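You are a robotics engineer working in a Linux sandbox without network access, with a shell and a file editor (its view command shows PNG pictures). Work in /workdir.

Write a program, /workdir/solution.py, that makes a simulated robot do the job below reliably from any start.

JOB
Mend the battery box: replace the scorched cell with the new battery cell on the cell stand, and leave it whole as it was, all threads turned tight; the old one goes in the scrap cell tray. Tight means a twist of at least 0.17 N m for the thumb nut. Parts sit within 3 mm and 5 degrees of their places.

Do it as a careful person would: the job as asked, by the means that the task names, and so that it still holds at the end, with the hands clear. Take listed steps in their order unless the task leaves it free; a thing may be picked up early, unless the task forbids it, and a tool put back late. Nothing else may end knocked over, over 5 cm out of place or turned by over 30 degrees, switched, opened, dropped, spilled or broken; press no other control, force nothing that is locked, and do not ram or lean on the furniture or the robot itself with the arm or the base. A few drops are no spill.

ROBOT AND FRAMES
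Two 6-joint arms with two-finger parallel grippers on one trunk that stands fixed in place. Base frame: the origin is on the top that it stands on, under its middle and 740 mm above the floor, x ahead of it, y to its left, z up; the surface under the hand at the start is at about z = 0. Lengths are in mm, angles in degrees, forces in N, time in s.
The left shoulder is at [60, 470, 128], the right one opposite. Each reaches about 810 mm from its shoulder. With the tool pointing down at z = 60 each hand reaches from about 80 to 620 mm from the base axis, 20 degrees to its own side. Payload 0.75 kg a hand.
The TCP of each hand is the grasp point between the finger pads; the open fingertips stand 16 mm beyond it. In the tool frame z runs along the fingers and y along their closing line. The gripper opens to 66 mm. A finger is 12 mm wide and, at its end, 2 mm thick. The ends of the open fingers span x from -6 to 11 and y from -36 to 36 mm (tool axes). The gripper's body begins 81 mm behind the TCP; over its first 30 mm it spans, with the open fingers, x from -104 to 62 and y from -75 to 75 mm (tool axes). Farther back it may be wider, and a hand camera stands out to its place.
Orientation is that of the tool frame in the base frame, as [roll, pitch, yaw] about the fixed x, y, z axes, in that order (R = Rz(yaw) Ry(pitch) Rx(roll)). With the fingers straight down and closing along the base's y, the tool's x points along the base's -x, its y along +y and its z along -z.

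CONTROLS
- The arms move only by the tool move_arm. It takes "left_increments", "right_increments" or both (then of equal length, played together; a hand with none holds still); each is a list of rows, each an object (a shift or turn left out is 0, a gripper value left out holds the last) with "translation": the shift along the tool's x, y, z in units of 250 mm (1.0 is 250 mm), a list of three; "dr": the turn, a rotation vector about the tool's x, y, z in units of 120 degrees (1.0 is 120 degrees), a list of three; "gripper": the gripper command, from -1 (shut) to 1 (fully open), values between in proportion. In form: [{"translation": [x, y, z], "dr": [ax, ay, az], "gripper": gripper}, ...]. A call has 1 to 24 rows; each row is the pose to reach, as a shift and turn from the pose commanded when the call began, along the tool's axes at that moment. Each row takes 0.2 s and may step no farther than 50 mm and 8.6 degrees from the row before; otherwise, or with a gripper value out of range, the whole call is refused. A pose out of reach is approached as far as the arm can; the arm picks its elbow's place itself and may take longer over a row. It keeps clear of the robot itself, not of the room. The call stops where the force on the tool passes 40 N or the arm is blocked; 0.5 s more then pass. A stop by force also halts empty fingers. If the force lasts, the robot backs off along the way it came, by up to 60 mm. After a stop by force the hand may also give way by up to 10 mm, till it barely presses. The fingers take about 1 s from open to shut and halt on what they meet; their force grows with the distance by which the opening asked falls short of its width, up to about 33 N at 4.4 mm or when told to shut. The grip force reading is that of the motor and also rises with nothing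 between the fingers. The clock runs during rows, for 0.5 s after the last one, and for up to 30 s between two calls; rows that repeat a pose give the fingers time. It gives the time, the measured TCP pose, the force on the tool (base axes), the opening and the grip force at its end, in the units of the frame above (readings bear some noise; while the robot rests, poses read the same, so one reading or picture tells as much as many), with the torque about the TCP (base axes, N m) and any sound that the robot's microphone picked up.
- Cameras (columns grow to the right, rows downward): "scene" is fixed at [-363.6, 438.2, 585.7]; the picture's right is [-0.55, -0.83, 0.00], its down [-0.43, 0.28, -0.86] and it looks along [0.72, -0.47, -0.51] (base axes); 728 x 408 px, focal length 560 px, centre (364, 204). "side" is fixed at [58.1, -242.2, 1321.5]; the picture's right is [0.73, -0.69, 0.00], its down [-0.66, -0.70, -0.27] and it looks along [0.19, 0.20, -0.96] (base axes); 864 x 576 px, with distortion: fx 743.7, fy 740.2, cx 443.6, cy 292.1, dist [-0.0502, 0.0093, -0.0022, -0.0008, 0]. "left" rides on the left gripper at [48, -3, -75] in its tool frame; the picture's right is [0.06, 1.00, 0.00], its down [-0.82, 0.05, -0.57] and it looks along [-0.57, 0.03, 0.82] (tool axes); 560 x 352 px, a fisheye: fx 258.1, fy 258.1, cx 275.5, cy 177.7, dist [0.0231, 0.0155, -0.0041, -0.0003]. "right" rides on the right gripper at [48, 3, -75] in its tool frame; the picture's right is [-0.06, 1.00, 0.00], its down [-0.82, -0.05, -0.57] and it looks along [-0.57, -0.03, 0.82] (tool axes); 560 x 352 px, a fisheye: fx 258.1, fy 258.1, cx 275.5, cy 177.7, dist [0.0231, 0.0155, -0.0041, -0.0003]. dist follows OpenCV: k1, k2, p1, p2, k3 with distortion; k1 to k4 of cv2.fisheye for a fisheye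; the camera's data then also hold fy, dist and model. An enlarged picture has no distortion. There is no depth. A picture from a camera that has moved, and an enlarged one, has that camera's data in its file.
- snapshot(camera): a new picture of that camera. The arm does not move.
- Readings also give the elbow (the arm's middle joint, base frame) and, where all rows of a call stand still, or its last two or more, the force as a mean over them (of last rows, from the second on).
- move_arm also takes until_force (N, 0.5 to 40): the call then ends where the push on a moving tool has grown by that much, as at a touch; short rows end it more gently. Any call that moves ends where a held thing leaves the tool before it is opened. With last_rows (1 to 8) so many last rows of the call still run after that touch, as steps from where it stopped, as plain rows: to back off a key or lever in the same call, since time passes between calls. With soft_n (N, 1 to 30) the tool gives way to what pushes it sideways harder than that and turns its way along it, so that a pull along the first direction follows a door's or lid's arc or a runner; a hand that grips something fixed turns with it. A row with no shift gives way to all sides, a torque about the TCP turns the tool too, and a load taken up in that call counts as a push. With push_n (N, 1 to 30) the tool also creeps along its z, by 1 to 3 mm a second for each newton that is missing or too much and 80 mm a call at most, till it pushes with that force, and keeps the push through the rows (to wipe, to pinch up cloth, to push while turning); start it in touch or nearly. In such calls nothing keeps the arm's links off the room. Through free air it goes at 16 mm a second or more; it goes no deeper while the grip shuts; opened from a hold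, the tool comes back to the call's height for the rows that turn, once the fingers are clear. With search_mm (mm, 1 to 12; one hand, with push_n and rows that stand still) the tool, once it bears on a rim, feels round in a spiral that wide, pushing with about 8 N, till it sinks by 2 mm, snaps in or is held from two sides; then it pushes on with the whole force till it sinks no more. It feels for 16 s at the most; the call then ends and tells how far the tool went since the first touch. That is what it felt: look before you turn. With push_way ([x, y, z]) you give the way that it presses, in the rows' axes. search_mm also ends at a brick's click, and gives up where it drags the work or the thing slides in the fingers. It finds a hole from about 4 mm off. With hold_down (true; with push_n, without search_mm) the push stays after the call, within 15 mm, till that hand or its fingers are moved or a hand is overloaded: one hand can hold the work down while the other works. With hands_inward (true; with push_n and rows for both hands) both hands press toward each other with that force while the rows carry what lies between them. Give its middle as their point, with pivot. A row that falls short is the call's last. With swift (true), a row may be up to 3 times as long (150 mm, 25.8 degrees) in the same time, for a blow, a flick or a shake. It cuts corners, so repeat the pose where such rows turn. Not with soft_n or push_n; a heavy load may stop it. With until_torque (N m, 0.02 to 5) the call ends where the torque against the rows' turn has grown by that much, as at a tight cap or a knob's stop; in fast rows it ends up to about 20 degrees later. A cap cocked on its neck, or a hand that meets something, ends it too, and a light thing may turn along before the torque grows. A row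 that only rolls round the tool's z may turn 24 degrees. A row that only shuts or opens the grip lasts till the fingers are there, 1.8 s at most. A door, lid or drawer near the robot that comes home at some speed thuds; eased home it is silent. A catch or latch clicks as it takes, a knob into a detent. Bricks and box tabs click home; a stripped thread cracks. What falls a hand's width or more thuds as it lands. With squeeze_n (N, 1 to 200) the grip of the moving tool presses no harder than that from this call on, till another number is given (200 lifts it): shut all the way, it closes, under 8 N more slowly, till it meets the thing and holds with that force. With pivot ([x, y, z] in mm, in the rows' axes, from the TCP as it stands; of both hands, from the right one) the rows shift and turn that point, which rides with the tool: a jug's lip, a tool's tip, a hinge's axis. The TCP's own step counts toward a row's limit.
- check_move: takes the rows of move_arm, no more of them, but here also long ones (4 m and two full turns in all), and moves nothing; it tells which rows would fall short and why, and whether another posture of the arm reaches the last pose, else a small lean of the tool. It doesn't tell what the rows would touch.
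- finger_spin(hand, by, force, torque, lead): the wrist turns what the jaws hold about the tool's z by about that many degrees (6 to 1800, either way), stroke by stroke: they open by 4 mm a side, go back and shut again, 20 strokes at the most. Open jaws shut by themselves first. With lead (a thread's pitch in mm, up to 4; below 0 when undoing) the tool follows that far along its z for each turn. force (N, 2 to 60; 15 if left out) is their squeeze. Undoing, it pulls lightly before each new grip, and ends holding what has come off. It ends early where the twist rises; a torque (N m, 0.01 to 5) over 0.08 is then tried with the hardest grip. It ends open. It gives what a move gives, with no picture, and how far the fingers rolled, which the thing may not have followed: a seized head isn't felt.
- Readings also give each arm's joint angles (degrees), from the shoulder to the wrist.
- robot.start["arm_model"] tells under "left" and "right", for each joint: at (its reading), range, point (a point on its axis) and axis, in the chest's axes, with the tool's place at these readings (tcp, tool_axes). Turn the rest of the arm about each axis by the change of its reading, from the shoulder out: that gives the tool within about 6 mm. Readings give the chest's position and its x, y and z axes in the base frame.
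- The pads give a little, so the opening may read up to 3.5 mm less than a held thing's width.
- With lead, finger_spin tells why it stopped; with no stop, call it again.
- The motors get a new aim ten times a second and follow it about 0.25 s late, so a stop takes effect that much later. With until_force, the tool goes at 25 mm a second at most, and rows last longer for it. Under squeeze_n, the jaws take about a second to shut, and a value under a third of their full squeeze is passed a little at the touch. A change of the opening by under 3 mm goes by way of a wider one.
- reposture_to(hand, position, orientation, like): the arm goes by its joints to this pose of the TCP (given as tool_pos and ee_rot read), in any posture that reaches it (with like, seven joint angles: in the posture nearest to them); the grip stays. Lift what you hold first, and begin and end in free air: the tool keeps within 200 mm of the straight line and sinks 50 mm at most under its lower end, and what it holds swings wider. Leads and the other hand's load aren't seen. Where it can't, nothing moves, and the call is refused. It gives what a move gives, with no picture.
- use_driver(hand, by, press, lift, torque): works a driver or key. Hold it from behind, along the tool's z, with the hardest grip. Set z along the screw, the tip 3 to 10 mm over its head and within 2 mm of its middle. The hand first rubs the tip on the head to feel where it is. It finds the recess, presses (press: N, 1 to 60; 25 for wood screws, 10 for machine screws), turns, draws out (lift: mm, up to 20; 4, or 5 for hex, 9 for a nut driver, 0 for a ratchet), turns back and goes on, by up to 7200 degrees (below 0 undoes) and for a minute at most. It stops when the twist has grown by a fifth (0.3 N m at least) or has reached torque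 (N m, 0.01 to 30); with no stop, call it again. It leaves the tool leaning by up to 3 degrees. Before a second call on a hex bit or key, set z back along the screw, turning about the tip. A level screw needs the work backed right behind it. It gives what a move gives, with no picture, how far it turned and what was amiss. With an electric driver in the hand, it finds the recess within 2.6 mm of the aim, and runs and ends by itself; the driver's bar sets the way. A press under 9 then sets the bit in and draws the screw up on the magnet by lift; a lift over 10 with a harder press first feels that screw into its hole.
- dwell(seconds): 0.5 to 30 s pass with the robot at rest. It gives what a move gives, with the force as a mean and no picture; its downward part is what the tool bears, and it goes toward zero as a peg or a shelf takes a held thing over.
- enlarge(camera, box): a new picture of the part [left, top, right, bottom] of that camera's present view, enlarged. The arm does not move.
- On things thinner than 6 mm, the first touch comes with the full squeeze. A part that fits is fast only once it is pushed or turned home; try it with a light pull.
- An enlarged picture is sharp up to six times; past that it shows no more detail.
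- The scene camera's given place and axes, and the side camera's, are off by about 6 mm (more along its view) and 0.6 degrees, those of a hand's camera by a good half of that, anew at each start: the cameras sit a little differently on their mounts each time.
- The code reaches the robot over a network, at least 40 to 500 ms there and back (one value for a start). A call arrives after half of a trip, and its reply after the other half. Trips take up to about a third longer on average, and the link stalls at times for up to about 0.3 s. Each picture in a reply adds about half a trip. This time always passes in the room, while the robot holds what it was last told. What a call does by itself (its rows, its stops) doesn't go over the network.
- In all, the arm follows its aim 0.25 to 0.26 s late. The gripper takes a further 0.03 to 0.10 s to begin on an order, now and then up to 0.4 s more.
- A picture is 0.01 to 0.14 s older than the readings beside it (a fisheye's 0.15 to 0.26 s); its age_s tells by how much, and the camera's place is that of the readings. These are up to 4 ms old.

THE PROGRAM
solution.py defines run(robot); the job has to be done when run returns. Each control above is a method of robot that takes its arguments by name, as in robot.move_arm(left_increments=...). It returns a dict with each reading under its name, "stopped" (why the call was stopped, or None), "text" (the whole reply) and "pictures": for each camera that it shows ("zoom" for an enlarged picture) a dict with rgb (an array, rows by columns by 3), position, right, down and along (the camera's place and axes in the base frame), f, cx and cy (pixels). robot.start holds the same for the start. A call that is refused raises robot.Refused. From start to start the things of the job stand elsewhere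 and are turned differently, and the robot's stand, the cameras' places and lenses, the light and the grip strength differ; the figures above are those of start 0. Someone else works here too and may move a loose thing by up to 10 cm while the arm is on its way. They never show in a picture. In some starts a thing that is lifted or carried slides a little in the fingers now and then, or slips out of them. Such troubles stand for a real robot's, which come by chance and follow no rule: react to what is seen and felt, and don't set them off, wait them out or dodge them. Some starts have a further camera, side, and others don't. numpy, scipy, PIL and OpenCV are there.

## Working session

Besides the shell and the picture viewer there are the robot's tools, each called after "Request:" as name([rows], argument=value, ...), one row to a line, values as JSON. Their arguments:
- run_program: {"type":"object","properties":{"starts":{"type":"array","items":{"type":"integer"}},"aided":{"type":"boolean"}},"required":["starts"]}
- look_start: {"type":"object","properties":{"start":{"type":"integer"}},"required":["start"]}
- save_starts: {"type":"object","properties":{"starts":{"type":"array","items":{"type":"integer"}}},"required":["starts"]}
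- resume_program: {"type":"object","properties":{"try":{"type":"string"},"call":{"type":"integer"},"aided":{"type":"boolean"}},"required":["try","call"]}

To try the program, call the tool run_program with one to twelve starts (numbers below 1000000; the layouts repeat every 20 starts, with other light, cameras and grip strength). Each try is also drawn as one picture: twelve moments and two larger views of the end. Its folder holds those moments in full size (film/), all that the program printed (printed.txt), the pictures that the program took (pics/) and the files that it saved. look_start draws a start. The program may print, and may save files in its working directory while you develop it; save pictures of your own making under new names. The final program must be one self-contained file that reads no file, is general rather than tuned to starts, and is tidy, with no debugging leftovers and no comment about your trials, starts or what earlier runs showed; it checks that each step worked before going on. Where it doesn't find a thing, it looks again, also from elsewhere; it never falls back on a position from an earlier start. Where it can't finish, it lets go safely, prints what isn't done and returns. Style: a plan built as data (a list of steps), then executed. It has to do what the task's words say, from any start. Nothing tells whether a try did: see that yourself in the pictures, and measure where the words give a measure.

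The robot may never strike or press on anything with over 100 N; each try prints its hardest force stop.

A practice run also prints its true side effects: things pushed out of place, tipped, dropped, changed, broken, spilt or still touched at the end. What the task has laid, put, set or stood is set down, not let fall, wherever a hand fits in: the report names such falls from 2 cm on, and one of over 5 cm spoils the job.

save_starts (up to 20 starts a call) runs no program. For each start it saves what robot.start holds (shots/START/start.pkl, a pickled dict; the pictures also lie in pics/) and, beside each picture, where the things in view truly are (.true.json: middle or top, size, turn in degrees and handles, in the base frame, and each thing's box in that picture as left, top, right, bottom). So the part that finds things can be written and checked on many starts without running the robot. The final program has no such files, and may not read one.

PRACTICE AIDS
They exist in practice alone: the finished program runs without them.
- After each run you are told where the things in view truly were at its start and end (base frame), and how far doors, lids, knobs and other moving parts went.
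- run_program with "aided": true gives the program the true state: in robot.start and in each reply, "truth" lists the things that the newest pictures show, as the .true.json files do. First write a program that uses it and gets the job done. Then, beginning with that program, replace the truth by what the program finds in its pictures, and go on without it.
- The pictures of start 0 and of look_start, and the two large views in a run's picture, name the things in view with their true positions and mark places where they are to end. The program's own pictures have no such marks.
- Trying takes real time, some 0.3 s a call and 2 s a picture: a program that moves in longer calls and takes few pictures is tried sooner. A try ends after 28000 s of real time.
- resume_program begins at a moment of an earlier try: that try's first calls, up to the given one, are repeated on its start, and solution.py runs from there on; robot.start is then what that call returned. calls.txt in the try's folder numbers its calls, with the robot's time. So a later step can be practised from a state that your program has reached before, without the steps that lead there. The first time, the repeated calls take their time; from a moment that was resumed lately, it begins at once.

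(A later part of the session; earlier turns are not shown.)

View /workdir/runs/040_start2005/film.png

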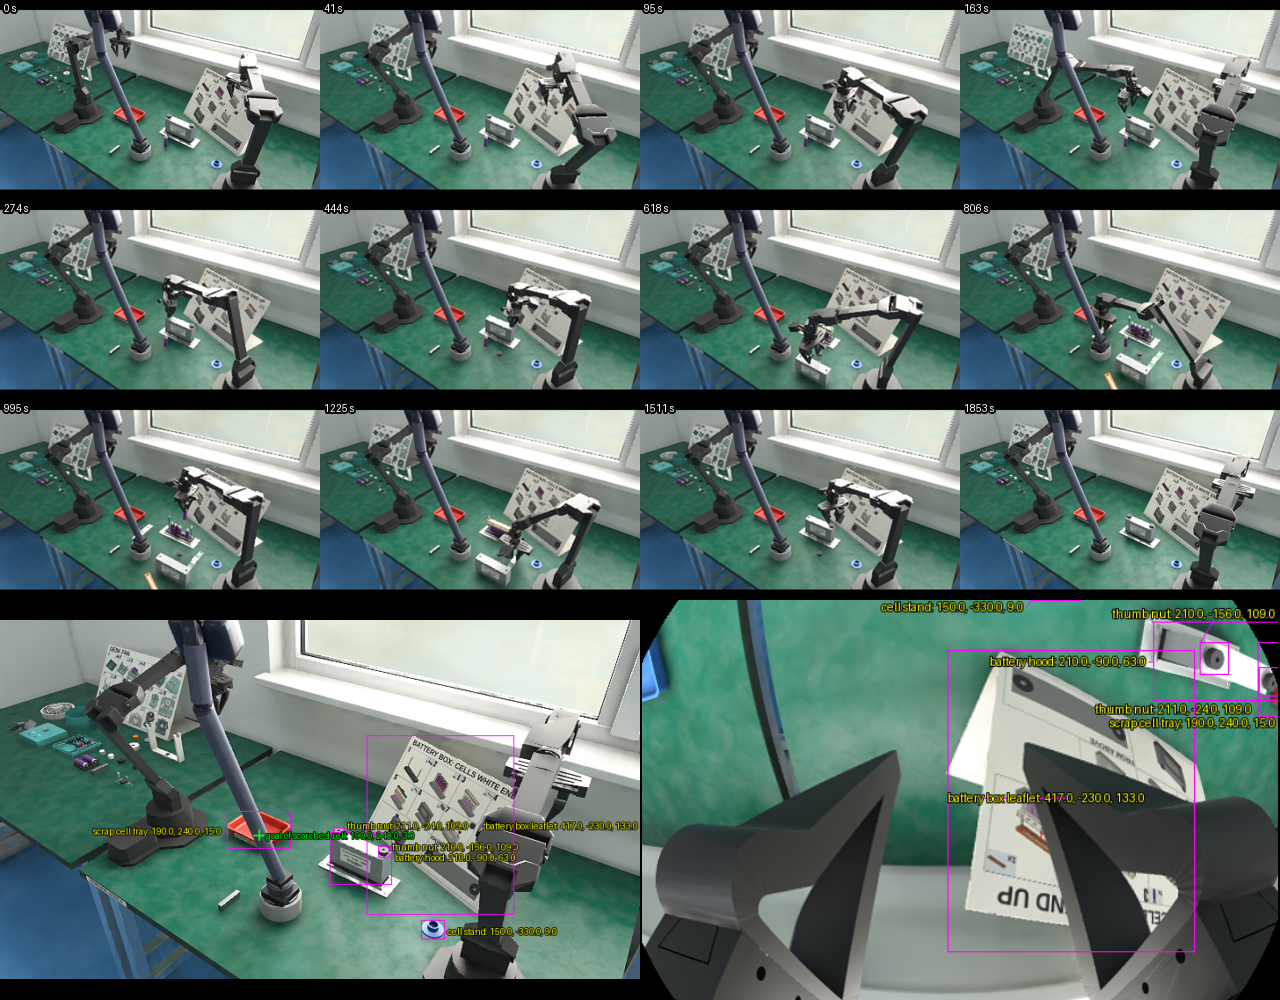

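```bash
cd /workdir && ls runs/040_start2005/pics | grep png | tr '\n' ' ' | head -c 4000; echo; ls runs/040_start2005/film; cat /tmp/sheet.py; cat dev/src/80_plan.py
```

```text
000_left.png 000_right.png 000_scene.png 000_side.png 006_scene.png 010_zoom.png 014_zoom.png 018_zoom.png 020_zoom.png 024_right.png 028_right.png 030_zoom.png 034_right.png 036_zoom.png 040_right.png 044_zoom.png 047_zoom.png 051_zoom.png 053_zoom.png 058_left.png 062_left.png 065_zoom.png 068_left.png 072_left.png 077_zoom.png 079_right.png 083_zoom.png 085_right.png 089_zoom.png 091_right.png 095_zoom.png 097_right.png 1001_zoom.png 1009_zoom.png 1032_zoom.png 1035_zoom.png 1046_zoom.png 104_zoom.png 1066_zoom.png 106_left.png 110_zoom.png 112_left.png 116_zoom.png 118_left.png 121_zoom.png 124_left.png 128_zoom.png 130_zoom.png 136_zoom.png 139_zoom.png 142_zoom.png 154_zoom.png 189_zoom.png 192_zoom.png 196_zoom.png 208_zoom.png 213_zoom.png 224_zoom.png 257_zoom.png 260_zoom.png 264_zoom.png 275_zoom.png 278_zoom.png 290_zoom.png 299_zoom.png 304_zoom.png 306_zoom.png 310_zoom.png 320_zoom.png 327_zoom.png 331_zoom.png 344_zoom.png 347_zoom.png 358_zoom.png 368_zoom.png 372_zoom.png 384_zoom.png 389_zoom.png 399_zoom.png 409_zoom.png 414_zoom.png 426_zoom.png 431_zoom.png 442_zoom.png 454_zoom.png 457_zoom.png 471_zoom.png 474_zoom.png 476_zoom.png 480_zoom.png 492_zoom.png 500_zoom.png 503_zoom.png 515_zoom.png 522_zoom.png 532_zoom.png 536_zoom.png 540_zoom.png 544_zoom.png 556_zoom.png 561_zoom.png 570_zoom.png 574_zoom.png 578_zoom.png 580_zoom.png 585_zoom.png 595_zoom.png 603_zoom.png 608_zoom.png 618_zoom.png 622_zoom.png 626_zoom.png 628_zoom.png 633_zoom.png 649_zoom.png 658_zoom.png 663_zoom.png 673_zoom.png 677_zoom.png 681_zoom.png 683_zoom.png 688_zoom.png 702_zoom.png 710_zoom.png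 715_zoom.png 724_zoom.png 734_zoom.png 739_zoom.png 744_zoom.png 746_zoom.png 751_zoom.png 763_zoom.png 770_zoom.png 773_zoom.png 783_zoom.png 787_zoom.png 790_zoom.png 792_zoom.png 797_zoom.png 807_zoom.png 813_zoom.png 816_zoom.png 826_zoom.png 831_zoom.png 834_zoom.png 836_zoom.png 841_zoom.png 848_zoom.png 854_zoom.png 857_zoom.png 866_zoom.png 894_zoom.png 898_zoom.png 902_zoom.png 904_zoom.png 908_zoom.png 920_zoom.png 929_zoom.png 933_zoom.png 938_zoom.png 940_zoom.png 945_zoom.png 952_zoom.png 958_zoom.png 961_zoom.png 975_zoom.png 
00_0s.png
01_41s.png
02_95s.png
03_163s.png
04_274s.png
05_444s.png
06_618s.png
07_806s.png
08_995s.png
09_1225s.png
10_1511s.png
11_1853s.png
import sys,glob,cv2,numpy as np,os
d=sys.argv[1];a,b=int(sys.argv[2]),int(sys.argv[3])
fs=sorted(glob.glob(d+'/pics/*_zoom.png'),key=lambda f:int(os.path.basename(f).split('_')[0]))[a:b]
ims=[]
for f in fs:
    im=cv2.imread(f);s=min(200/im.shape[1],150/im.shape[0]);im=cv2.resize(im,None,fx=s,fy=s,interpolation=cv2.INTER_AREA)
    c=np.zeros((150,200,3),np.uint8);c[:im.shape[0],:im.shape[1]]=im;cv2.putText(c,os.path.basename(f).split('_')[0],(2,14),0,.5,(0,255,255),1);ims.append(c)
while len(ims)%8: ims.append(ims[0]*0)
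cv2.imwrite('/workdir/v/a.png',np.vstack([np.hstack(ims[i:i+8]) for i in range(0,len(ims),8)]))
# ---------------------------------------------------------------- the steps of the job
# Each step can be run again after a trouble: it goes on from the state that the bench is in.

def raise_hands(bench):
    for arm in bench.arms:
        distance, bearing, swivel = arm.polar(arm.tool)
        arm.move(arm.from_polar(min(distance, 380), bearing, swivel, arm.home[2, 3]), opening=66)
    withdraw(bench)


def withdraw(bench):
    for arm in bench.arms:
        bench.travel(arm, arm.home)


def box_views(bench):
    """Ever more pictures that may show the box."""
    fixed = [name for name in ("scene", "side") if name in bench.robot.start["pictures"]]
    for name in fixed:
        yield View(bench.robot.snapshot(camera=name)["pictures"][name])
    for arm in bench.arms:
        for station in arm.stations:
            bench.travel(arm, station, 66)
            yield arm.picture(lattice((-400, 40), (-250, 250), [200]), 1)


def find_box(bench, box):
    for view in box_views(bench):
        fits = [Fit(view, BOX.shapes, inv(view.T) @ T, np.diag(np.square([9, 9, 3, 0.5, 0.5, 6])), step=4)
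                for _, T in search(BOX, view, *WORK_AREA, count=24)]
        best = max((fit for fit in fits if fit.count > 200), key=lambda fit: fit.support, default=None)
        if best and best.support > 0.65:
            T = view.T @ best.T
            return bench.note(box, "fixed", flat(*T[:2, 3], wrap(yaw_of(T), 180)))
    raise Trouble("the battery box is not seen")


def look_around(bench, box):
    """Each hand looks over the table from above, and learns its coarse errors from the sight of the box."""
    bench.overviews.clear()
    for arm in bench.arms:
        arm.errors[:] = 0
        bench.belief.reset(arm, np.diag(ARM_SIGMA ** 2))
        bench.use(arm)
        bench.sight_fingers(arm)
        distance, bearing, _ = arm.polar(box.T)
        bench.travel(arm, arm.from_polar(max(distance - 200, 210), bearing, 0, arm.home[2, 3]), 66)
        if not (bench.look(arm, box, margin=1.8) and bench.look(arm, box)):
            raise Trouble(f"the {arm.name} hand does not see the box")
        for station in arm.stations:
            bench.travel(arm, station)
            bench.overview(arm)
            if abs(wrap(bearing - arm.polar(station)[1])) < 30:
                bench.look(arm, box)
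    misplaced = np.mean([arm.errors[STAND] for arm in bench.arms], 0) * (1, 1, 0, 0, 0, 0)
    box.T = twist(-misplaced) @ box.T       # a shift that both arms share was the fixed camera's error
    for arm in bench.arms:
        arm.errors[STAND] -= misplaced
    bench.relief = Relief.carved(bench.overview_pictures(), [box])


def calibrate(bench, box):
    """Each hand looks at the box from near by, in several postures."""
    for arm in bench.arms:
        bench.use(arm)
        seen = []
        for x, y, z, heading in ((0, -120, 220, 90), (-15, -60, 190, 30), (10, -80, 180, 120), (0, -70, 165, 90)):
            G = box.T @ pointing_down((x, y * arm.side, z), heading * arm.side)
            while not reaches(arm, G, 10) and arm.polar(G)[0] > 400:
                G = pose(-15 * rot_z(arm.polar(G)[1])[:, 0]) @ G
            bench.travel(arm, G, 66)
            seen.append(bench.look(arm, box))
            bench.overview(arm)
        if sum(seen) < 3:
            raise Trouble(f"the {arm.name} hand loses sight of the box")


def take_stock(bench, box, *loose):
    """Notes the parts of the box, finds the loose things, and maps what else stands on the table."""
    views = bench.overview_pictures()
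    bench.relief = Relief.carved(views, [box])
    for thing in loose:
        if not thing.place and not bench.find_in(thing, views, *WORK_AREA, []):
            bench.find(thing)
    bench.relief = Relief.carved(views, [box, *loose])
    bench.note(box, None)
    bench.note(bench.nest, "fixed", box.T)
    for thing in bench.things.values():
        if thing.seat is not None:
            seat = at_height(thing.seat, HOOD_TOP) if thing.kind is NUT else thing.seat
            bench.note(thing, "box", box.T @ seat, DRIFT["box"][0])


def take_off(bench, part):
    if part.place != "table":
        park(bench, bring(bench, part, bench.arms))


def tell_scorched(bench, old, new):
    """The scorched cell is the one whose sleeve is no longer purple."""
    arm = bench.nearest_arm(bench.nest.T)
    bench.use(arm)
    sleeves = np.array([apply(bench.carrier.T @ T, lattice((-3, 3), (-3, 3), (25, 32, 39, 46))) for T in POCKETS])
    counts = np.zeros((2, len(POCKETS)))
    for x, y, z, heading in ((-40, -25, 150, 20), (-60, -60, 160, 50), (60, -60, 160, 130)):
        bench.travel(arm, bench.nest.T @ pointing_down((x, y * arm.side, z), heading * arm.side), 66)
        bench.expect(arm, bench.carrier)
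        view = arm.picture(apply(inv(arm.tool), sleeves.reshape(-1, 3)))
        counts += np.sum(view.probe("purple", apply(inv(view.T), sleeves)), 2)
        purple = counts[1] / np.maximum(counts[0], 1)
        worst, next_worst = np.argsort(purple)[:2]
        if counts[0].min() >= 8 and purple[worst] < purple[next_worst] - 0.3:
            old.seat = new.seat = POCKETS[worst]
            bench.note(bench.things[f"cell {worst}"], None)
            return bench.note(old, "box", bench.seat_of(old), DRIFT["box"][0])
    raise Trouble("no cell looks scorched")


def scrap(bench, cell, tray):
    def spot():
        ways = holds(arm, cell.kind, raised(tray.T, TRAY_FLOOR), bench.standing(0, [tray]), [inv(cell.T)], True)
        if not ways:
            park(bench, arm)
            raise Trouble(f"the {cell.name} cannot be taken to the tray as it is held")
        return ways[0].T

    if not tray.place:
        bench.find(tray)
    arm = bring(bench, cell, [arm for arm in bench.arms if holds(arm, OLD_CELL, tray.T, bench.relief)])
    bench.travel(arm, raised(spot(), 80) @ inv(cell.T) @ pose((40, 0, 0)))
    bench.expect(arm, tray)
    set_down(bench, arm, spot(), "tray")


def uncover(bench, part):
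    """Sets the hood aside if it stands where the hand has to go for the part."""
    hood = bench.things["hood"]
    in_the_way = hood.place in (None, "hand")
    if hood.place == part.place == "table":
        relief = Relief(np.zeros(Relief.SIZE)).furnished([hood], 0)
        ways = [way for arm in bench.arms for way in holds(arm, part.kind, part.T, relief)]
        in_the_way = ways and all(way.overlap for way in ways)
    if in_the_way and part is not hood:
        park(bench, bring(bench, hood, bench.arms))


def put_in(bench, part):
    if not part.place:
        bench.find(part)
    uncover(bench, part)
    if part.place != "box" or not sits(bench, part):
        arms = [arm for arm in bench.arms if reaches_seat(bench, arm, part)]
        insert(bench, bring(bench, part, arms, neatly=True), part)
        if not sits(bench, part):
            raise Trouble(f"the {part.name} does not sit in its place")


def screw_down(bench, nut):
    if nut.place != "box":
        put_in(bench, nut)
    run_down(bench, bench.nearest_arm(nut.T), nut)


def tighten(bench, nut):
    if nut.place != "box":
        screw_down(bench, nut)
    arm = bench.nearest_arm(nut.T)
    if not twist_tight(bench, arm, nut):
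        run_down(bench, arm, nut)
        raise Trouble(f"the {nut.name} is not tight yet")
    if not sits(bench, nut, HOOD_TOP):
        raise Trouble(f"the {nut.name} does not sit on the hood")


def lay_aside(bench):
    for arm in bench.arms:
        if arm.held:
            park(bench, arm)


def open_hands(bench):
    for arm in bench.arms:
        if arm.held:
            bench.note(arm.held, None)
        arm.grip(arm.opening + 12)


PLAN = [
    ("raise the hands", raise_hands),
    ("find the battery box", find_box, "box"),
    ("look over the table", look_around, "box"),
    ("set the hands true by the box", calibrate, "box"),
    ("find the new cell and the scrap tray", take_stock, "box", "tray", "new cell"),
    ("take off the left thumb nut", take_off, "left nut"),
    ("take off the right thumb nut", take_off, "right nut"),
    ("take off the hood", take_off, "hood"),
    ("take off the board", take_off, "board"),
    ("take off the contact bar", take_off, "bar"),
    ("take off the spacer", take_off, "spacer"),
    ("tell which cell is scorched", tell_scorched, "scorched cell", "new cell"),
    ("put the scorched cell in the scrap tray", scrap, "scorched cell", "tray"),
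    ("put in the new cell", put_in, "new cell"),
    ("put back the spacer", put_in, "spacer"),
    ("put back the contact bar", put_in, "bar"),
    ("put back the board", put_in, "board"),
    ("put back the hood", put_in, "hood"),
    ("put on the right thumb nut", put_in, "right nut"),
    ("screw down the right thumb nut", screw_down, "right nut"),
    ("put on the left thumb nut", put_in, "left nut"),
    ("screw down the left thumb nut", screw_down, "left nut"),
    ("tighten the left thumb nut", tighten, "left nut"),
    ("tighten the right thumb nut", tighten, "right nut"),
    ("take the hands clear", withdraw),
]
RETREAT = [("set down what is held", lay_aside), ("open the hands", open_hands), ("take the hands clear", withdraw)]
ATTEMPTS = 6


def attempt(bench, title, action, *names):
    for _ in range(ATTEMPTS):
        try:
            action(bench, *(bench.things[name] for name in names))
            return True
        except Trouble as trouble:
            print(f"{title}: {trouble}")
            if isinstance(trouble, Slip):
                bench.note(trouble.thing, None)
    return False


def run(robot):
    bench = Bench(robot)
    for done, step in enumerate(PLAN):
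        if not attempt(bench, *step):
            for last_step in RETREAT:
                attempt(bench, *last_step)
            print("Not done:", "; ".join(title for title, *_ in PLAN[done:-1]))
            return
    print("Done: the cell is replaced, the box closed and both nuts are tight.")
```

```bash
cd /workdir && cat dev/src/40_vision.py
```

```text
# ---------------------------------------------------------------- pictures

class View:
    """A picture with its lens, its colour gradients and its colour classes."""

    def __init__(self, picture):
        u, _, v = np.linalg.svd(np.array([picture["right"], picture["down"], picture["along"]], float).T)
        self.T = pose(picture["position"], u @ v)
        self.f, self.centre = picture["f"], np.array([picture["cx"], picture["cy"]]) - 0.5
        self.focal = np.array([self.f, picture.get("fy") or self.f])
        self.dist = list(picture.get("dist", ()))
        self.rgb = np.ascontiguousarray(picture["rgb"])
        self.h, self.w = self.rgb.shape[:2]
        self.free = np.ones((self.h, self.w), np.uint8)

    @cached_property
    def gradients(self):
        tone = cv2.GaussianBlur(20 * np.sqrt(self.rgb.astype(np.float32) + 10), (0, 0), 1.0)
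        return cv2.Sobel(tone, -1, 1, 0, scale=1 / 8), cv2.Sobel(tone, -1, 0, 1, scale=1 / 8)

    @cached_property
    def colours(self):
        r, g, b = np.log(cv2.GaussianBlur(self.rgb.astype(np.float32), (0, 0), 0.8) + 8).transpose(2, 0, 1)
        gr, gb = g - r, g - b
        green, pale = ((gr + 0.5 * gb > 0.27 * k) & (gr > 0.15 * k) & (gb > -0.05) for k in (1, 0.6))
        bare, glare = (cv2.erode(np.uint8(mask), np.ones((5, 5))) > 0 for mask in (green, pale))
        return {"green": green, "bare": bare, "bare or glare": glare,
                "not green": ~green, "grey": ~green & (gr > -0.25) & (abs(gb) < 0.3),
                "blue": (gr > 0.1) & (gb < -0.2), "purple": (gr < -0.1) & (gb < -0.22),
                "red": (gr < -0.1) & (abs(gb) < -0.7 * gr)}

    def probe(self, colour, X):
        """Which of these points of the camera's frame are in view, and which of them show the colour."""
        uv = self.pixels(X)
        seen = self.shows(uv) & (X[..., 2] > 5)
        u, v = (np.round(uv[..., i]).astype(int) * seen for i in (0, 1))
        return seen, seen & self.colours[colour][v, u]

    def pixels(self, X):
        p = np.clip(X[..., :2] / np.maximum(X[..., 2:], 1.0), -20, 20)
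        if self.dist:
            r = norm(p)[..., None] + 1e-9
            if len(self.dist) == 4:
                p = p / r * np.arctan(r) * np.polyval([*self.dist[::-1], 1], np.arctan(r) ** 2)
            else:
                p = p * np.polyval([self.dist[1], self.dist[0], 1], np.minimum(r, 1) ** 2)
        return self.focal * p + self.centre

    def shows(self, uv):
        u, v = np.round(uv[..., 0]).astype(int), np.round(uv[..., 1]).astype(int)
        inside = (u > 3) & (v > 3) & (u < self.w - 4) & (v < self.h - 4)
        return inside & (self.free[np.clip(v, 0, self.h - 1), np.clip(u, 0, self.w - 1)] > 0)

    def cover(self, X):
        """Leaves out what lies behind the hull of these points."""
        hull = cv2.convexHull(np.clip(self.pixels(X), -2e4, 2e4).astype(np.int32))
        cv2.fillConvexPoly(self.free, hull, 0)
        cv2.polylines(self.free, [hull], True, 0, 8)

    @staticmethod
    def sample(image, uv):
        uv = uv.astype(np.float32)
        return cv2.remap(image, uv[..., 0], uv[..., 1], cv2.INTER_LINEAR)

    def contrast(self, uv, n):
        """Strength of an edge across the normals n."""
        gx, gy = (self.sample(g, uv) for g in self.gradients)
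        nx, ny = n[..., :1].astype(np.float32), n[..., 1:].astype(np.float32)
        return np.maximum(norm(gx * nx + gy * ny) - norm(gy * nx - gx * ny), 0)

    def nearest_edges(self, uv, n, reach):
        """Distance along each normal to the likeliest edge, and a weight for it."""
        offsets = 0.5 * np.arange(-int(2 * reach) - 2, int(2 * reach) + 3)
        r = self.contrast(uv[:, None] + offsets[None, :, None] * n[:, None], n[:, None])
        mid = r[:, 1:-1]
        peaks = (mid >= r[:, :-2]) & (mid > r[:, 2:])
        merit = peaks * mid / (mid + 5) * np.exp(-0.5 * (1.3 * offsets[1:-1] / reach) ** 2)
        k, i = np.arange(len(r)), merit.argmax(1) + 1
        a, b, c = r[k, i - 1], r[k, i], r[k, i + 1]
        distance = offsets[i] + 0.25 * np.clip((a - c) / np.minimum(a - 2 * b + c, -1e-6), -1, 1)
        return distance, np.where((merit.max(1) > 0) & (b > 1.5), b / (b + 4), 0)


def search(kind, view, centre, radius, rest=np.eye(4), taken=None, count=6, step=4.0):
    """The likeliest poses of a part that rests on the green table, by its colour, each with a score up to 1."""
    spots, ring = apply(rest, kind.spots).round(), kind.ring(9)
    n, pad = int(radius / step), int(norm(ring).max() / step) + 2
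    line = step * np.arange(-n - pad, n + pad + 1)

    def plan_view(colour, z):
        points = lattice(centre[0] + line, centre[1] + line, [z]).reshape(len(line), len(line), 3)
        return np.array(view.probe(colour, apply(inv(view.T), points)), np.float32)

    def share(layers, points, yaw, least_seen):
        cells = pad + np.round(points @ rot_z(yaw).T / step).astype(int)
        seen, match = sum(layers[p[2]][:, i:i + 2 * n + 1, j:j + 2 * n + 1] for p, (i, j, _) in zip(points, cells))
        return match / np.maximum(seen, least_seen * len(points))

    body = {z: plan_view(kind.colour, z) for z in set(spots[:, 2])}
    ground = {0: np.max([plan_view(colour, 0) for colour in kind.upright.ground], 0)}
    yaws = [0] if kind.round else np.arange(0, 360 if rest[2, 3] else kind.period, 7.5) - 90
    scores = np.array([share(body, spots, yaw, 0.8) * share(ground, ring, yaw, 0.6) for yaw in yaws])
    if taken:
        middles = centre + lattice(line[pad:-pad], line[pad:-pad]).reshape(2 * n + 1, 2 * n + 1, 2)
        scores *= np.where(taken.at(middles) > 0, 0.5, 1)
    found = []
    while len(found) < count and scores.max() > 0.2:
        k, i, j = np.unravel_index(scores.argmax(), scores.shape)
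        found.append((scores[k, i, j], flat(centre[0] + line[pad + i], centre[1] + line[pad + j], yaws[k]) @ rest))
        scores[np.arange(k - 3, k + 4) % len(yaws), max(i - 4, 0):i + 5, max(j - 4, 0):j + 5] = 0
    return found


class Fit:
    """Lays the edges of some shapes onto a picture, starting from an uncertain pose in the camera's frame.

    shift is the twist from that pose to the one found and info what the edges alone know of it. support is the
    share of the visible edge points that lie on an edge of the picture, endwise that share for edges across y."""

    def __init__(self, view, shapes, start, cov, screens=(), step=None, rises=()):
        self.view, self.shapes, self.start, self.screens = view, shapes, start, screens
        self.step = step or max(1.0, 4 * start[2, 3] / view.f)
        self.cov = cov + 1e-6 * np.eye(6)
        self.prior = np.linalg.inv(self.cov)
        self.shift, self.info, self.support, self.endwise, self.count = np.zeros(6), np.zeros((6, 6)), 0.0, 0.0, 0
        P, D = self.visible(start)
        guesses = self.guesses(P, D) + [np.array([0, 0, z, 0, 0, 0]) for z in rises] if len(P) >= 12 else []
        results = [r for r in map(self.refine, guesses) if r]
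        if results:
            self.ray = P.mean(0) - inv(start)[:3, 3]
            _, self.shift, self.info, self.support, self.endwise, self.count = max(results, key=lambda r: r[0])
        self.T = start @ twist(self.shift)

    def unscreened(self, X):
        keep = np.ones(len(X), bool)
        for shapes, S in self.screens:
            keep &= ~hidden(shapes, inv(S)[:3, 3], apply(inv(S), X))
        return keep

    def likeness(self, kind):
        """How much of what was found has the colour of this kind of part."""
        X = apply(self.T, kind.spots)
        seen, match = self.view.probe(kind.colour, X[self.unscreened(X)])
        return (match.sum() + 0.5) / (seen.sum() + 1)

    def visible(self, T):
        eye = inv(T)[:3, 3]
        P, D = outline(self.shapes, eye, self.step)
        X = apply(T, P)
        keep = (X[:, 2] > 10) & self.view.shows(self.view.pixels(X))
        P, D = P[keep], D[keep]
        keep = ~hidden(self.shapes, eye, P) & self.unscreened(apply(self.start, P))
        return P[keep], D[keep]

    def project(self, T, P, D):
        """Pixels, edge normals, and how a twist of the shapes moves the pixels."""
        X = apply(T, P)
        lens = np.zeros((len(P), 2, 3))
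        lens[:, 0, 0] = lens[:, 1, 1] = 1
        lens[:, :, 2] = -X[:, :2] / X[:, 2:]
        lens = (lens * (self.view.f / X[:, 2])[:, None, None]) @ T[:3, :3]
        t = np.einsum("nij,nj->ni", lens, D)
        n = np.c_[-t[:, 1], t[:, 0]] / (norm(t)[:, None] + 1e-9)
        J = np.concatenate([lens, RAD * np.cross(P[:, None], lens)], 2)
        return self.view.pixels(X), n, J, np.minimum(norm(t) * self.step / 3, 1)

    def guesses(self, P, D):
        """The best few twists on a grid over the three ways in which the outline is least sure."""
        pick = slice(None, None, max(1, len(P) // 130))
        uv, n, J, share = self.project(self.start, P[pick], D[pick])
        root = np.linalg.cholesky(self.cov)
        _, spread, ways = np.linalg.svd(np.einsum("ni,nij->nj", n, J) @ root / np.sqrt(len(uv)), full_matrices=False)
        counts = np.minimum(np.round(3.2 * spread[:3] / 1.6), [22, 16, 5]).astype(int)
        axes = [np.arange(-c, c + 1) * 3.2 / max(c, 1) for c in counts]
        grid = np.stack(np.meshgrid(*axes), -1).reshape(-1, 3)
        grid = grid[norm(grid) < 3.6]
        twists = grid @ ways[:3] @ root.T
        r = self.view.contrast(uv + np.einsum("nij,kj->kni", J, twists, optimize=True), n[None])
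        score = (r / (r + 5)) @ share / share.sum() * (1 - 0.012 * norm(grid) ** 2)
        found = [np.zeros(6)]
        while len(found) < 4 and score.max() > 0:
            best = score.argmax()
            if grid[best].any():
                found.append(twists[best])
            score[norm((grid - grid[best]) * spread[:3]) < 3.5] = 0
        return found

    def refine(self, x):
        for i, reach in enumerate((6, 5, 4, 4, 3, 3, 2, 2, 1.5)):
            T = self.start @ twist(x)
            if i % 3 == 0:
                P, D = self.visible(T)
                if len(P) < 12:
                    return None
            uv, n, J, share = self.project(T, P, D)
            J = np.einsum("ni,nij->nj", n, J)
            distance, strength = self.view.nearest_edges(uv, n, reach)
            dx = np.zeros(6)
            for _ in range(4):
                weight = share * strength / (1 + ((distance - J @ dx) / (0.3 * reach)) ** 2) / (0.7 * reach) ** 2
                info = J.T @ (J * weight[:, None])
                dx = np.linalg.solve(info + self.prior, J.T @ (weight * distance) - self.prior @ x)
            x = untwist(twist(x) @ twist(dx))
        on_edge, across = (abs(distance - J @ dx) < 1.2) & (strength > 0), share * (abs(D[:, 1]) < 0.7)
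        merit = share @ (on_edge * strength) / share.sum() - 0.003 * x @ self.prior @ x
        return merit, x, info, share @ on_edge / share.sum(), (across @ on_edge + 3) / (across.sum() + 3), len(P)


# ---------------------------------------------------------------- what is known, and how surely

class Belief:
    """One Gaussian over the errors of both arms and the poses of all things."""

    def __init__(self):
        self.cov, self.owners = np.zeros((0, 0)), []

    def add(self, owner, sigma):
        owner.slot = slice(len(self.cov), len(self.cov) + len(sigma))
        self.cov = np.pad(self.cov, (0, len(sigma)))
        self.owners.append(owner)
        self.reset(owner, np.diag(np.square(sigma)))

    def reset(self, owner, cov):
        self.cov[owner.slot] = 0
        self.cov[:, owner.slot] = 0
        self.cov[owner.slot, owner.slot] = cov

    def loosen(self, owner, cov):
        self.cov[owner.slot, owner.slot] += cov

    def fade(self, index, keep, sigma):
        self.cov[index] *= keep[:, None]
        self.cov[:, index] *= keep
        self.cov[index, index] += (1 - keep ** 2) * sigma ** 2

    def absorb(self, H, fit, size_doubt=0.0):
        """Takes in a fit whose twist depends on the unknowns by H; its distance is as doubtful as its size."""
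        floor = np.diag(np.square([0.1, 0.1, 0.15, 0.08, 0.08, 0.06]))
        floor[:3, :3] += size_doubt ** 2 * np.outer(fit.ray, fit.ray)
        soften = np.linalg.inv(np.eye(6) + fit.info @ (fit.cov + floor))
        PH = self.cov @ H.T
        dx = PH @ soften @ (fit.info + fit.prior) @ fit.shift
        self.cov = self.cov - PH @ soften @ fit.info @ PH.T
        self.cov = (self.cov + self.cov.T) / 2
        for owner in self.owners:
            owner.nudge(dx[owner.slot])
```

```bash
cd /workdir && python3 /tmp/sheet.py runs/040_start2005 62 86 && grep -n "purple" dev/src/*.py && cat dev/t48.py | head -40; cat dev/load.py
```

```text
dev/src/30_parts.py:87:NEW_CELL = Kind(CELL_BODY + [Round(8.08, 64.95), Round(9.1, 57.3)], (18, 18, 65), "purple",
dev/src/40_vision.py:29:                "blue": (gr > 0.1) & (gb < -0.2), "purple": (gr < -0.1) & (gb < -0.22),
dev/src/80_plan.py:100:    """The scorched cell is the one whose sleeve is no longer purple."""
dev/src/80_plan.py:109:        counts += np.sum(view.probe("purple", apply(inv(view.T), sleeves)), 2)
dev/src/80_plan.py:110:        purple = counts[1] / np.maximum(counts[0], 1)
dev/src/80_plan.py:111:        worst, next_worst = np.argsort(purple)[:2]
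dev/src/80_plan.py:112:        if counts[0].min() >= 8 and purple[worst] < purple[next_worst] - 0.3:
from load import *
def raw(d,n,cam='zoom'):
    j=json.load(open(f'/workdir/runs/{d}/pics/{n:03d}_{cam}.json'));j['rgb']=cv2.imread(f'/workdir/runs/{d}/pics/{n:03d}_{cam}.png')[:,:,::-1];return View(j)
if __name__=='__main__':
    ims=[]
    for n in (134,141,144,156,189,235):
        v=raw('040_start2011',n);m=v.colours['not green'].copy();m[:,:60]=0;m[:,-60:]=0
        ys,xs=np.nonzero(v.colours['purple']);cy,cx=int(np.median(ys)),int(np.median(xs));sl=np.s_[cy-70:cy+110,cx-60:cx+60]
        a=v.rgb[sl][:,:,::-1];b=a.copy();b[v.colours['purple'][sl]]=(255,0,255);b[v.colours['green'][sl]]=(0,255,0)
        ims.append(cv2.resize(np.vstack([a,b]),None,fx=2,fy=2,interpolation=0))
        r,g,bl=np.log(cv2.GaussianBlur(v.rgb.astype(np.float32),(0,0),.8)+8).transpose(2,0,1)
        print(n,'gr',(g-r)[cy-12,cx-16:cx+40:5],'\n    gb',(g-bl)[cy-12,cx-16:cx+40:5])
    cv2.imwrite('/workdir/v/a.png',np.hstack(ims))
import glob,pickle,numpy as np
np.set_printoptions(precision=2,suppress=True,linewidth=190)
for _f in sorted(glob.glob('/workdir/dev/src/*.py')): exec(compile(open(_f).read(),_f,'exec'))
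class FakeRobot:
    def __init__(s,n): s.start=pickle.load(open(f'/workdir/shots/{n}/start.pkl','rb'))
def fake_arm(n=10,h='right'):
    r=FakeRobot(n);return Arm(r,h,Belief(),dict(r.start))
import json
def truth_of(n):
    T={}
    for f in glob.glob(f'/workdir/shots/{n}/**/*.true.json',recursive=True):
        j=json.load(open(f));j=j if isinstance(j,list) else j.get('things',j)
        for t in j:
            t.setdefault('centre',t.get('top'));T[t['name']]=t
    return T
def run_dir(run,start): return glob.glob(f'/workdir/runs/{int(run):03d}_start{start}')[0]
def pics_of(run,start): return pickle.load(open(run_dir(run,start)+'/pics.pkl','rb'))
def view_of(e):
    v=View(dict(e['cam'],rgb=cv2.imdecode(e['jpg'],1)[:,:,::-1]));v.T=e['T'];v.free=cv2.imdecode(e['free'],0);return v
KINDS={n:k for n,k,_ in INVENTORY}
```

View /workdir/v/a.png

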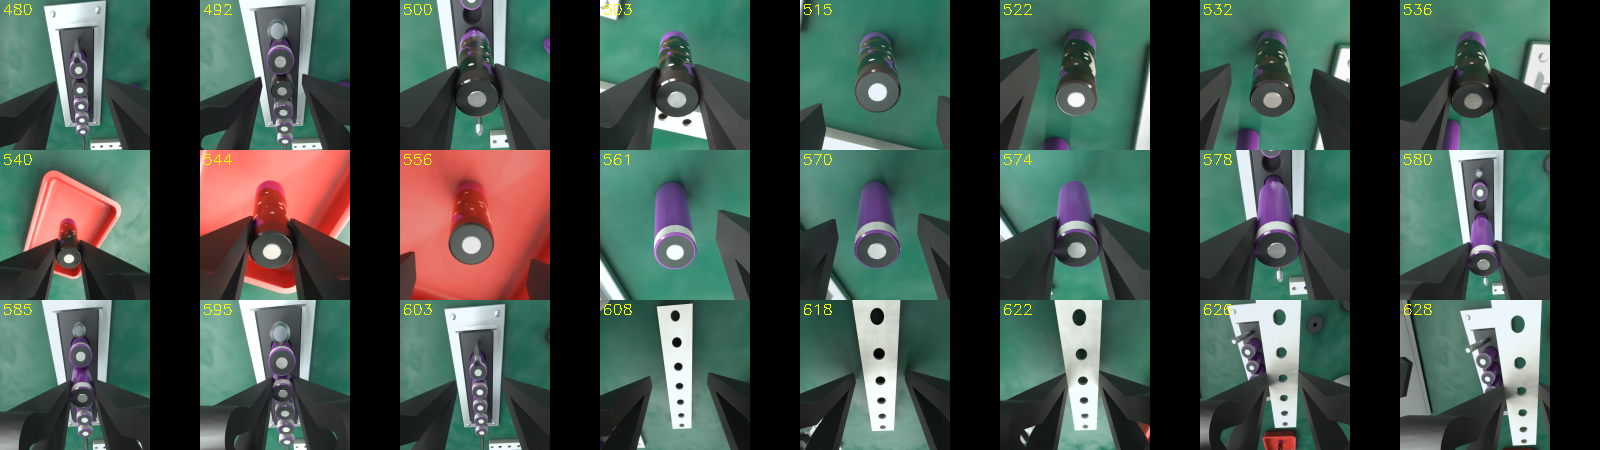

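```bash
cd /workdir && cat dev/src/60_bench.py
```

```text
# ---------------------------------------------------------------- the bench: where things are

# How far a thing may have shifted between two looks, by its name or else its place: as a rule and at worst.
DRIFT = {"fixed": ([0] * 6, [0] * 6),
         "carrier": ([0.6, 0.6, 0, 0, 0.2, 0.3], [2, 2, 0, 0, 0.3, 1]),
         "box": ([0.6, 0.6, 0.2, 0.15, 0.3, 0.3], [2.5, 2.5, 5, 2, 2, 2]),
         "hand": ([0.2, 0.7, 0.8, 1, 0.4, 0.4], [0.3, 3, 7, 7, 1, 1]),
         "table": ([1.5, 1.5, 0, 0, 0, 1], [9, 9, 0.5, 0.5, 0.5, 7])}
DRIFT["tray"] = DRIFT["table"]
RISES = {"hand": np.arange(-12, 5, 2.0)}       # heights to which it may have slid
PERCH_TILTS = (0, 0), (-7, 0), (7, 0), (0, -9), (0, 9)      # of a part that has dropped onto the rods
EDGE_DOUBT = 0.12       # how far light and blur shift a part's outline


class Thing:
    """A part with its pose T: in the tool frame while a hand holds it, else in the base frame."""

    def __init__(self, name, kind, belief, seat=None):
        self.name, self.kind, self.seat = name, kind, seat
        self.T, self.place, self.holder = None, None, None
        self.awry = False       # held so that it has to be set down and gripped anew before it can go in
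        self.misses = 0         # tries made in vain where it is now
        belief.add(self, np.zeros(6))

    @property
    def world(self):
        return self.holder.tool @ self.T if self.holder else self.T

    @property
    def entry(self):
        """How far above its seat it meets the rods or the rim of its pocket."""
        if self.kind.upright in (NEW_CELL, OLD_CELL):
            return POCKET_TOP - self.seat[2, 3]
        return ROD_TOP - (HOOD_TOP - 3 if self.kind is HOOD else self.seat[2, 3])

    def nudge(self, dx):
        if self.place:
            self.T = self.T @ twist(dx)

    def spread(self, sigma):
        """A covariance for its pose, from sigmas about its grip if it is held, else along its axes set level."""
        level = pose(R=self.T[:3, :3].T @ rot_z(yaw_of(self.T)))
        A = adjoint(pose(apply(inv(self.T), FINGERTIPS)) if self.holder else level) * sigma
        return A @ A.T


class Bench:
    """Both arms, the things, and the ways of seeing them."""

    def __init__(self, robot):
        self.robot, self.belief, self.relief = robot, Belief(), Relief()
        readings = dict(robot.start)
        self.arms = [Arm(robot, name, self.belief, readings) for name in ("right", "left")]
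        self.things = {name: Thing(name, kind, self.belief, seat) for name, kind, seat in INVENTORY}
        self.nest, self.carrier = self.things["nest"], self.things["carrier"]
        self.overviews = []

    def note(self, thing, place, T=None, sigma=np.zeros(6), holder=None):
        """Takes it that the thing is at a new place; at None, it has to be looked for."""
        if thing.holder:
            thing.T, thing.holder.held, thing.awry = thing.world, None, False
        thing.misses *= place == thing.place
        thing.place, thing.holder, thing.T = place, holder, thing.T if T is None else T
        if holder:
            holder.held = thing
        self.belief.reset(thing, thing.spread(sigma))

    def seat_of(self, thing):
        return self.carrier.T @ thing.seat

    def standing(self, margin, but=()):
        things = [t for t in self.things.values() if t.place and not t.holder and t not in but]
        return self.relief.furnished(things, margin)

    def route(self, arm, goal, opening=None):
        bulk = hand_bulk(max(arm.opening, opening or 0))
        if arm.held:
            bulk = np.vstack([bulk, apply(arm.held.T, arm.held.kind.bulk())])
        return route(arm, goal, bulk, self.standing(0))

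    def travel(self, arm, goal, opening=None, **descent):
        opening = None if arm.held else opening
        _, way = self.route(arm, goal, opening)
        if way[0][2, 3] > arm.tool[2, 3] + 4:
            arm.move(way[0], pace=20)
        arm.move(*way[1:], pace=17 if arm.held else 35, opening=opening)
        if way[-1][2, 3] > goal[2, 3] + 1:
            arm.move(goal, pace=20, **descent)

    # -- measuring

    def sighting(self, arm, T, holder=None):
        """The pose T in the arm's camera, and how that depends on the arms' errors."""
        def seen(errors):
            camera = arm.true(arm.q, errors[arm]) @ arm.eye(errors[arm])
            return inv(camera) @ (holder.true(holder.q, errors[holder]) @ T if holder else T)

        errors = {a: a.errors for a in self.arms}
        Z, H = seen(errors), np.zeros((6, len(self.belief.cov)))
        for a in {arm, holder or arm}:
            nudges = 0.01 * np.eye(len(ARM_SIGMA))
            H[:, a.slot] = np.transpose([100 * untwist(inv(Z) @ seen({**errors, a: a.errors + d})) for d in nudges])
        return Z, H

    def screens(self, view, but):
        return [(t.kind.shapes, inv(view.T) @ t.world) for t in self.things.values() if t.place and t is not but]

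    def measure(self, arm, thing, view):
        """Looks for the thing about where it should be; what is seen corrects its pose and the arm's errors."""
        view.T = arm.tool @ arm.eye()
        Z, H = self.sighting(arm, thing.T, thing.holder)
        H[:, thing.slot] = np.eye(6)
        screens, drifts = self.screens(view, thing), [*map(thing.spread, DRIFT.get(thing.name, DRIFT[thing.place]))]
        doubt = H @ self.belief.cov @ H.T
        near = far = Fit(view, thing.kind.shapes, Z, doubt + drifts[0], screens)
        if near.support < 0.81:
            far = Fit(view, thing.kind.shapes, Z, doubt + drifts[1], screens, rises=RISES.get(thing.place, ()))
        sunk = thing.place == "box" and thing.T[2, 3] + far.shift[2] < min(thing.seat[2, 3], HOOD_TOP) - 1.5
        shifted = not sunk and min(far.support * min(far.count / (near.count + 1), 1), 0.88) > near.support + 0.07
        fit = far if shifted else near
        strayed = thing.place == "table" and not thing.kind.round and (shifted or fit.endwise < 0.38)
        if strayed or fit.support < (0.5 if thing.kind in FAINT else 0.6):
            return False
        self.belief.loosen(thing, drifts[int(shifted)])
        self.belief.absorb(H, fit, EDGE_DOUBT / thing.kind.half[0])
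        return True

    def look(self, arm, *things, margin=1.25):
        """Measures the things in one picture; tells whether the last one was seen."""
        points = np.vstack([apply(inv(arm.tool) @ t.world, t.kind.bulk(8, 40)) for t in things])
        view = arm.picture(points, margin)
        return [self.measure(arm, thing, view) for thing in things][-1]

    def expect(self, arm, thing):
        """Looks at a thing that no hand holds; if it isn't there, it counts as lost."""
        if not self.look(arm, *[self.nest] * (thing.place == "box"), thing):
            thing.misses += 1
            if thing.place != "box" or thing.misses > 1 and thing is not self.carrier:
                self.note(thing, None)
            raise Trouble(f"the {thing.name} is not seen where it should be")

    def sight_fingers(self, arm):
        """Finds how the camera sits on the hand."""
        for opening in (30, 60):
            arm.grip(opening)
            edges = finger_edges(arm.opening)
            view = arm.picture(outline(edges, None, 5)[0], 1.4)
            view.free[:] = 1
            Z, H = self.sighting(arm, np.eye(4), arm)
            fit = Fit(view, edges, Z, H @ self.belief.cov @ H.T, step=2)
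            if fit.support < 0.7:
                raise Trouble(f"the {arm.name} fingers are not seen")
            self.belief.absorb(H, fit)

    # -- searching

    def overview(self, arm):
        self.overviews.append((arm, arm.snapshot(), arm.q))

    def overview_pictures(self):
        for arm, view, q in self.overviews:
            view.T = arm.true(q) @ arm.eye()
        return [view for _, view, _ in self.overviews]

    def nearest_arm(self, T):
        return min(self.arms, key=lambda arm: arm.polar(T)[0])

    def face(self, arm, T, height, aside=0.0):
        """Brings the hand's camera to look down on a place, from as near as there is room."""
        self.use(arm)
        (distance, bearing, _), relief = arm.polar(T), self.standing(40)
        for back in range(0, 400, 20):
            span = max(distance - height / 4 - back, 180)
            goal = arm.from_polar(span, bearing + aside, -3 * aside, height + back / 2)
            if arm.solve(raised(goal, 20)) is not None and relief.clearance(apply(goal, hand_bulk(66))) > HEADROOM:
                return self.travel(arm, goal, 66)

    def find(self, thing):
        """Looks for a loose thing: round its last place, then from other sides, then all over the table."""
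        tried = []
        if thing.T is not None:
            last = flat(*thing.T[:2, 3], 0)
            arm = self.nearest_arm(last)
            for height, aside in ((200, 0), (240, 12), (240, -12)):
                self.face(arm, last, height, aside)
                view = arm.picture(apply(inv(arm.tool) @ last, lattice((-160, 160), (-160, 160), [0])), 1)
                if self.find_in(thing, [view], last[:2, 3], 170, tried):
                    return
        for arm in self.arms:
            for station in arm.stations[::-1]:
                self.use(arm)
                self.travel(arm, station, 66)
                if self.find_in(thing, [arm.snapshot()], *WORK_AREA, tried):
                    return
        raise Trouble(f"the {thing.name} is nowhere to be seen")

    def candidates(self, thing, views, centre, radius):
        """What in these views might be the thing, on the rods or lying any way: merit, kind and pose, best first."""
        def rated(kind, view, T, sigma, pivot=pose()):
            A = adjoint(pivot) * sigma
            fit = Fit(view, kind.shapes, inv(view.T) @ T, A @ A.T, self.screens(view, thing))
            merit = min(fit.support, fit.endwise + 0.25) * (0.5 + 0.5 * min(fit.likeness(kind) / 0.85, 1))
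            return merit * (fit.count > 30) - 0.04 * (tilt_of(T) > 3), kind, view.T @ fit.T

        found = []
        if thing.seat is not None and abs(self.seat_of(thing)[:2, 3] - centre).max() < radius:
            kind, top = thing.kind.upright, pose((0, 0, thing.kind.upright.height))
            for view, z, tilt in product(views, np.arange(0, thing.entry + 4, 6), PERCH_TILTS):
                T = self.seat_of(thing) @ top @ twist((0, 0, z, *tilt, 0)) @ inv(top)
                found.append(rated(kind, view, T, [2, 2, 3, 3, 4, 2], top))
        others = [t for t in self.things.values() if t.place in ("table", "fixed", "box") and t.kind is not TRAY]
        taken = Relief(self.relief.heights * (self.relief.heights > 20) * (thing.T is not None)).furnished(others, 0)
        for view, other in product(views, others):
            X = apply(inv(view.T) @ other.T, other.kind.bulk(-3, 200))
            if X[:, 2].min() > 10:
                view.cover(X)
        for kind in thing.kind.lies:
            for rest in kind.rests():
                shift, turn = 3 + kind.half[0] / 10, 5 + 100 / kind.half[1]
                sigma = [4, 5, 6, 4, 8, 5] if rest[2, 3] else [shift, shift, 3, 1, 1, turn]
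                hits = [(*hit, view) for view in views for hit in search(kind, view, centre, radius, rest, taken)]
                hits.sort(key=lambda hit: -hit[0])
                fits = [rated(kind, view, T, sigma) for _, T, view in hits[:6 + len(views)]]
                found += [fit for fit in fits if np.mean(taken.at(apply(fit[2], kind.bulk())) > 0) < 0.75]
        return sorted(found, key=lambda f: -f[0])

    def find_in(self, thing, views, centre, radius, tried):
        """Takes a close look at the likeliest few places in these views that have not been tried yet."""
        limit = len(tried) + 3
        for merit, kind, T in self.candidates(thing, views, centre, radius):
            if merit > 0.3 and len(tried) < limit and all(norm(T[:2, 3] - place) > 25 for place in tried):
                tried.append(T[:2, 3])
                if self.identify(thing, kind, T):
                    return True
        return False

    def identify(self, thing, kind, T):
        """Notes the thing if it is seen about T from near by."""
        arm, last = self.nearest_arm(T), thing.T
        for aside in (0, 10, -10):
            self.face(arm, T, 70 + kind.height + kind.half[1], aside)
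            view = arm.picture(apply(inv(arm.tool) @ T, kind.bulk(35, 200)), 1)
            merit, kind, T = next(iter(self.candidates(thing, [view], T[:2, 3], 28)), (0, kind, T))
            if not 0.5 < merit < 0.7:
                break
        if merit < 0.7:
            return False
        thing.kind = kind
        if last is not None and T[:3, 0] @ last[:3, 0] < 0 and kind is kind.upright:
            T = T @ flat(0, 0, 180)
        if thing.seat is not None and norm(apply(inv(self.seat_of(thing)) @ T, (0, 0, kind.height))[:2]) < 12:
            self.note(thing, "box", T, DRIFT["box"][1])
        elif tilt_of(T) > 6 or view.probe("green", apply(inv(view.T) @ T, kind.ring(9)))[1].mean() < 0.2:
            self.note(thing, "table", T, [4, 4, 3, 3, 3, 4])
        else:
            self.note(thing, "table", flat(*T[:2, 3], yaw_of(T)), [4, 4, 0.1, 0.1, 0.1, 4])
        if not self.look(arm, thing):
            self.note(thing, None, last)
        return bool(thing.place)

    def use(self, arm):
        """Takes the other hand out of this one's way."""
        for other in self.arms:
            if other is not arm and norm(other.tool[:3, 3] - other.home[:3, 3]) > 60:
                self.travel(other, other.home)
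```

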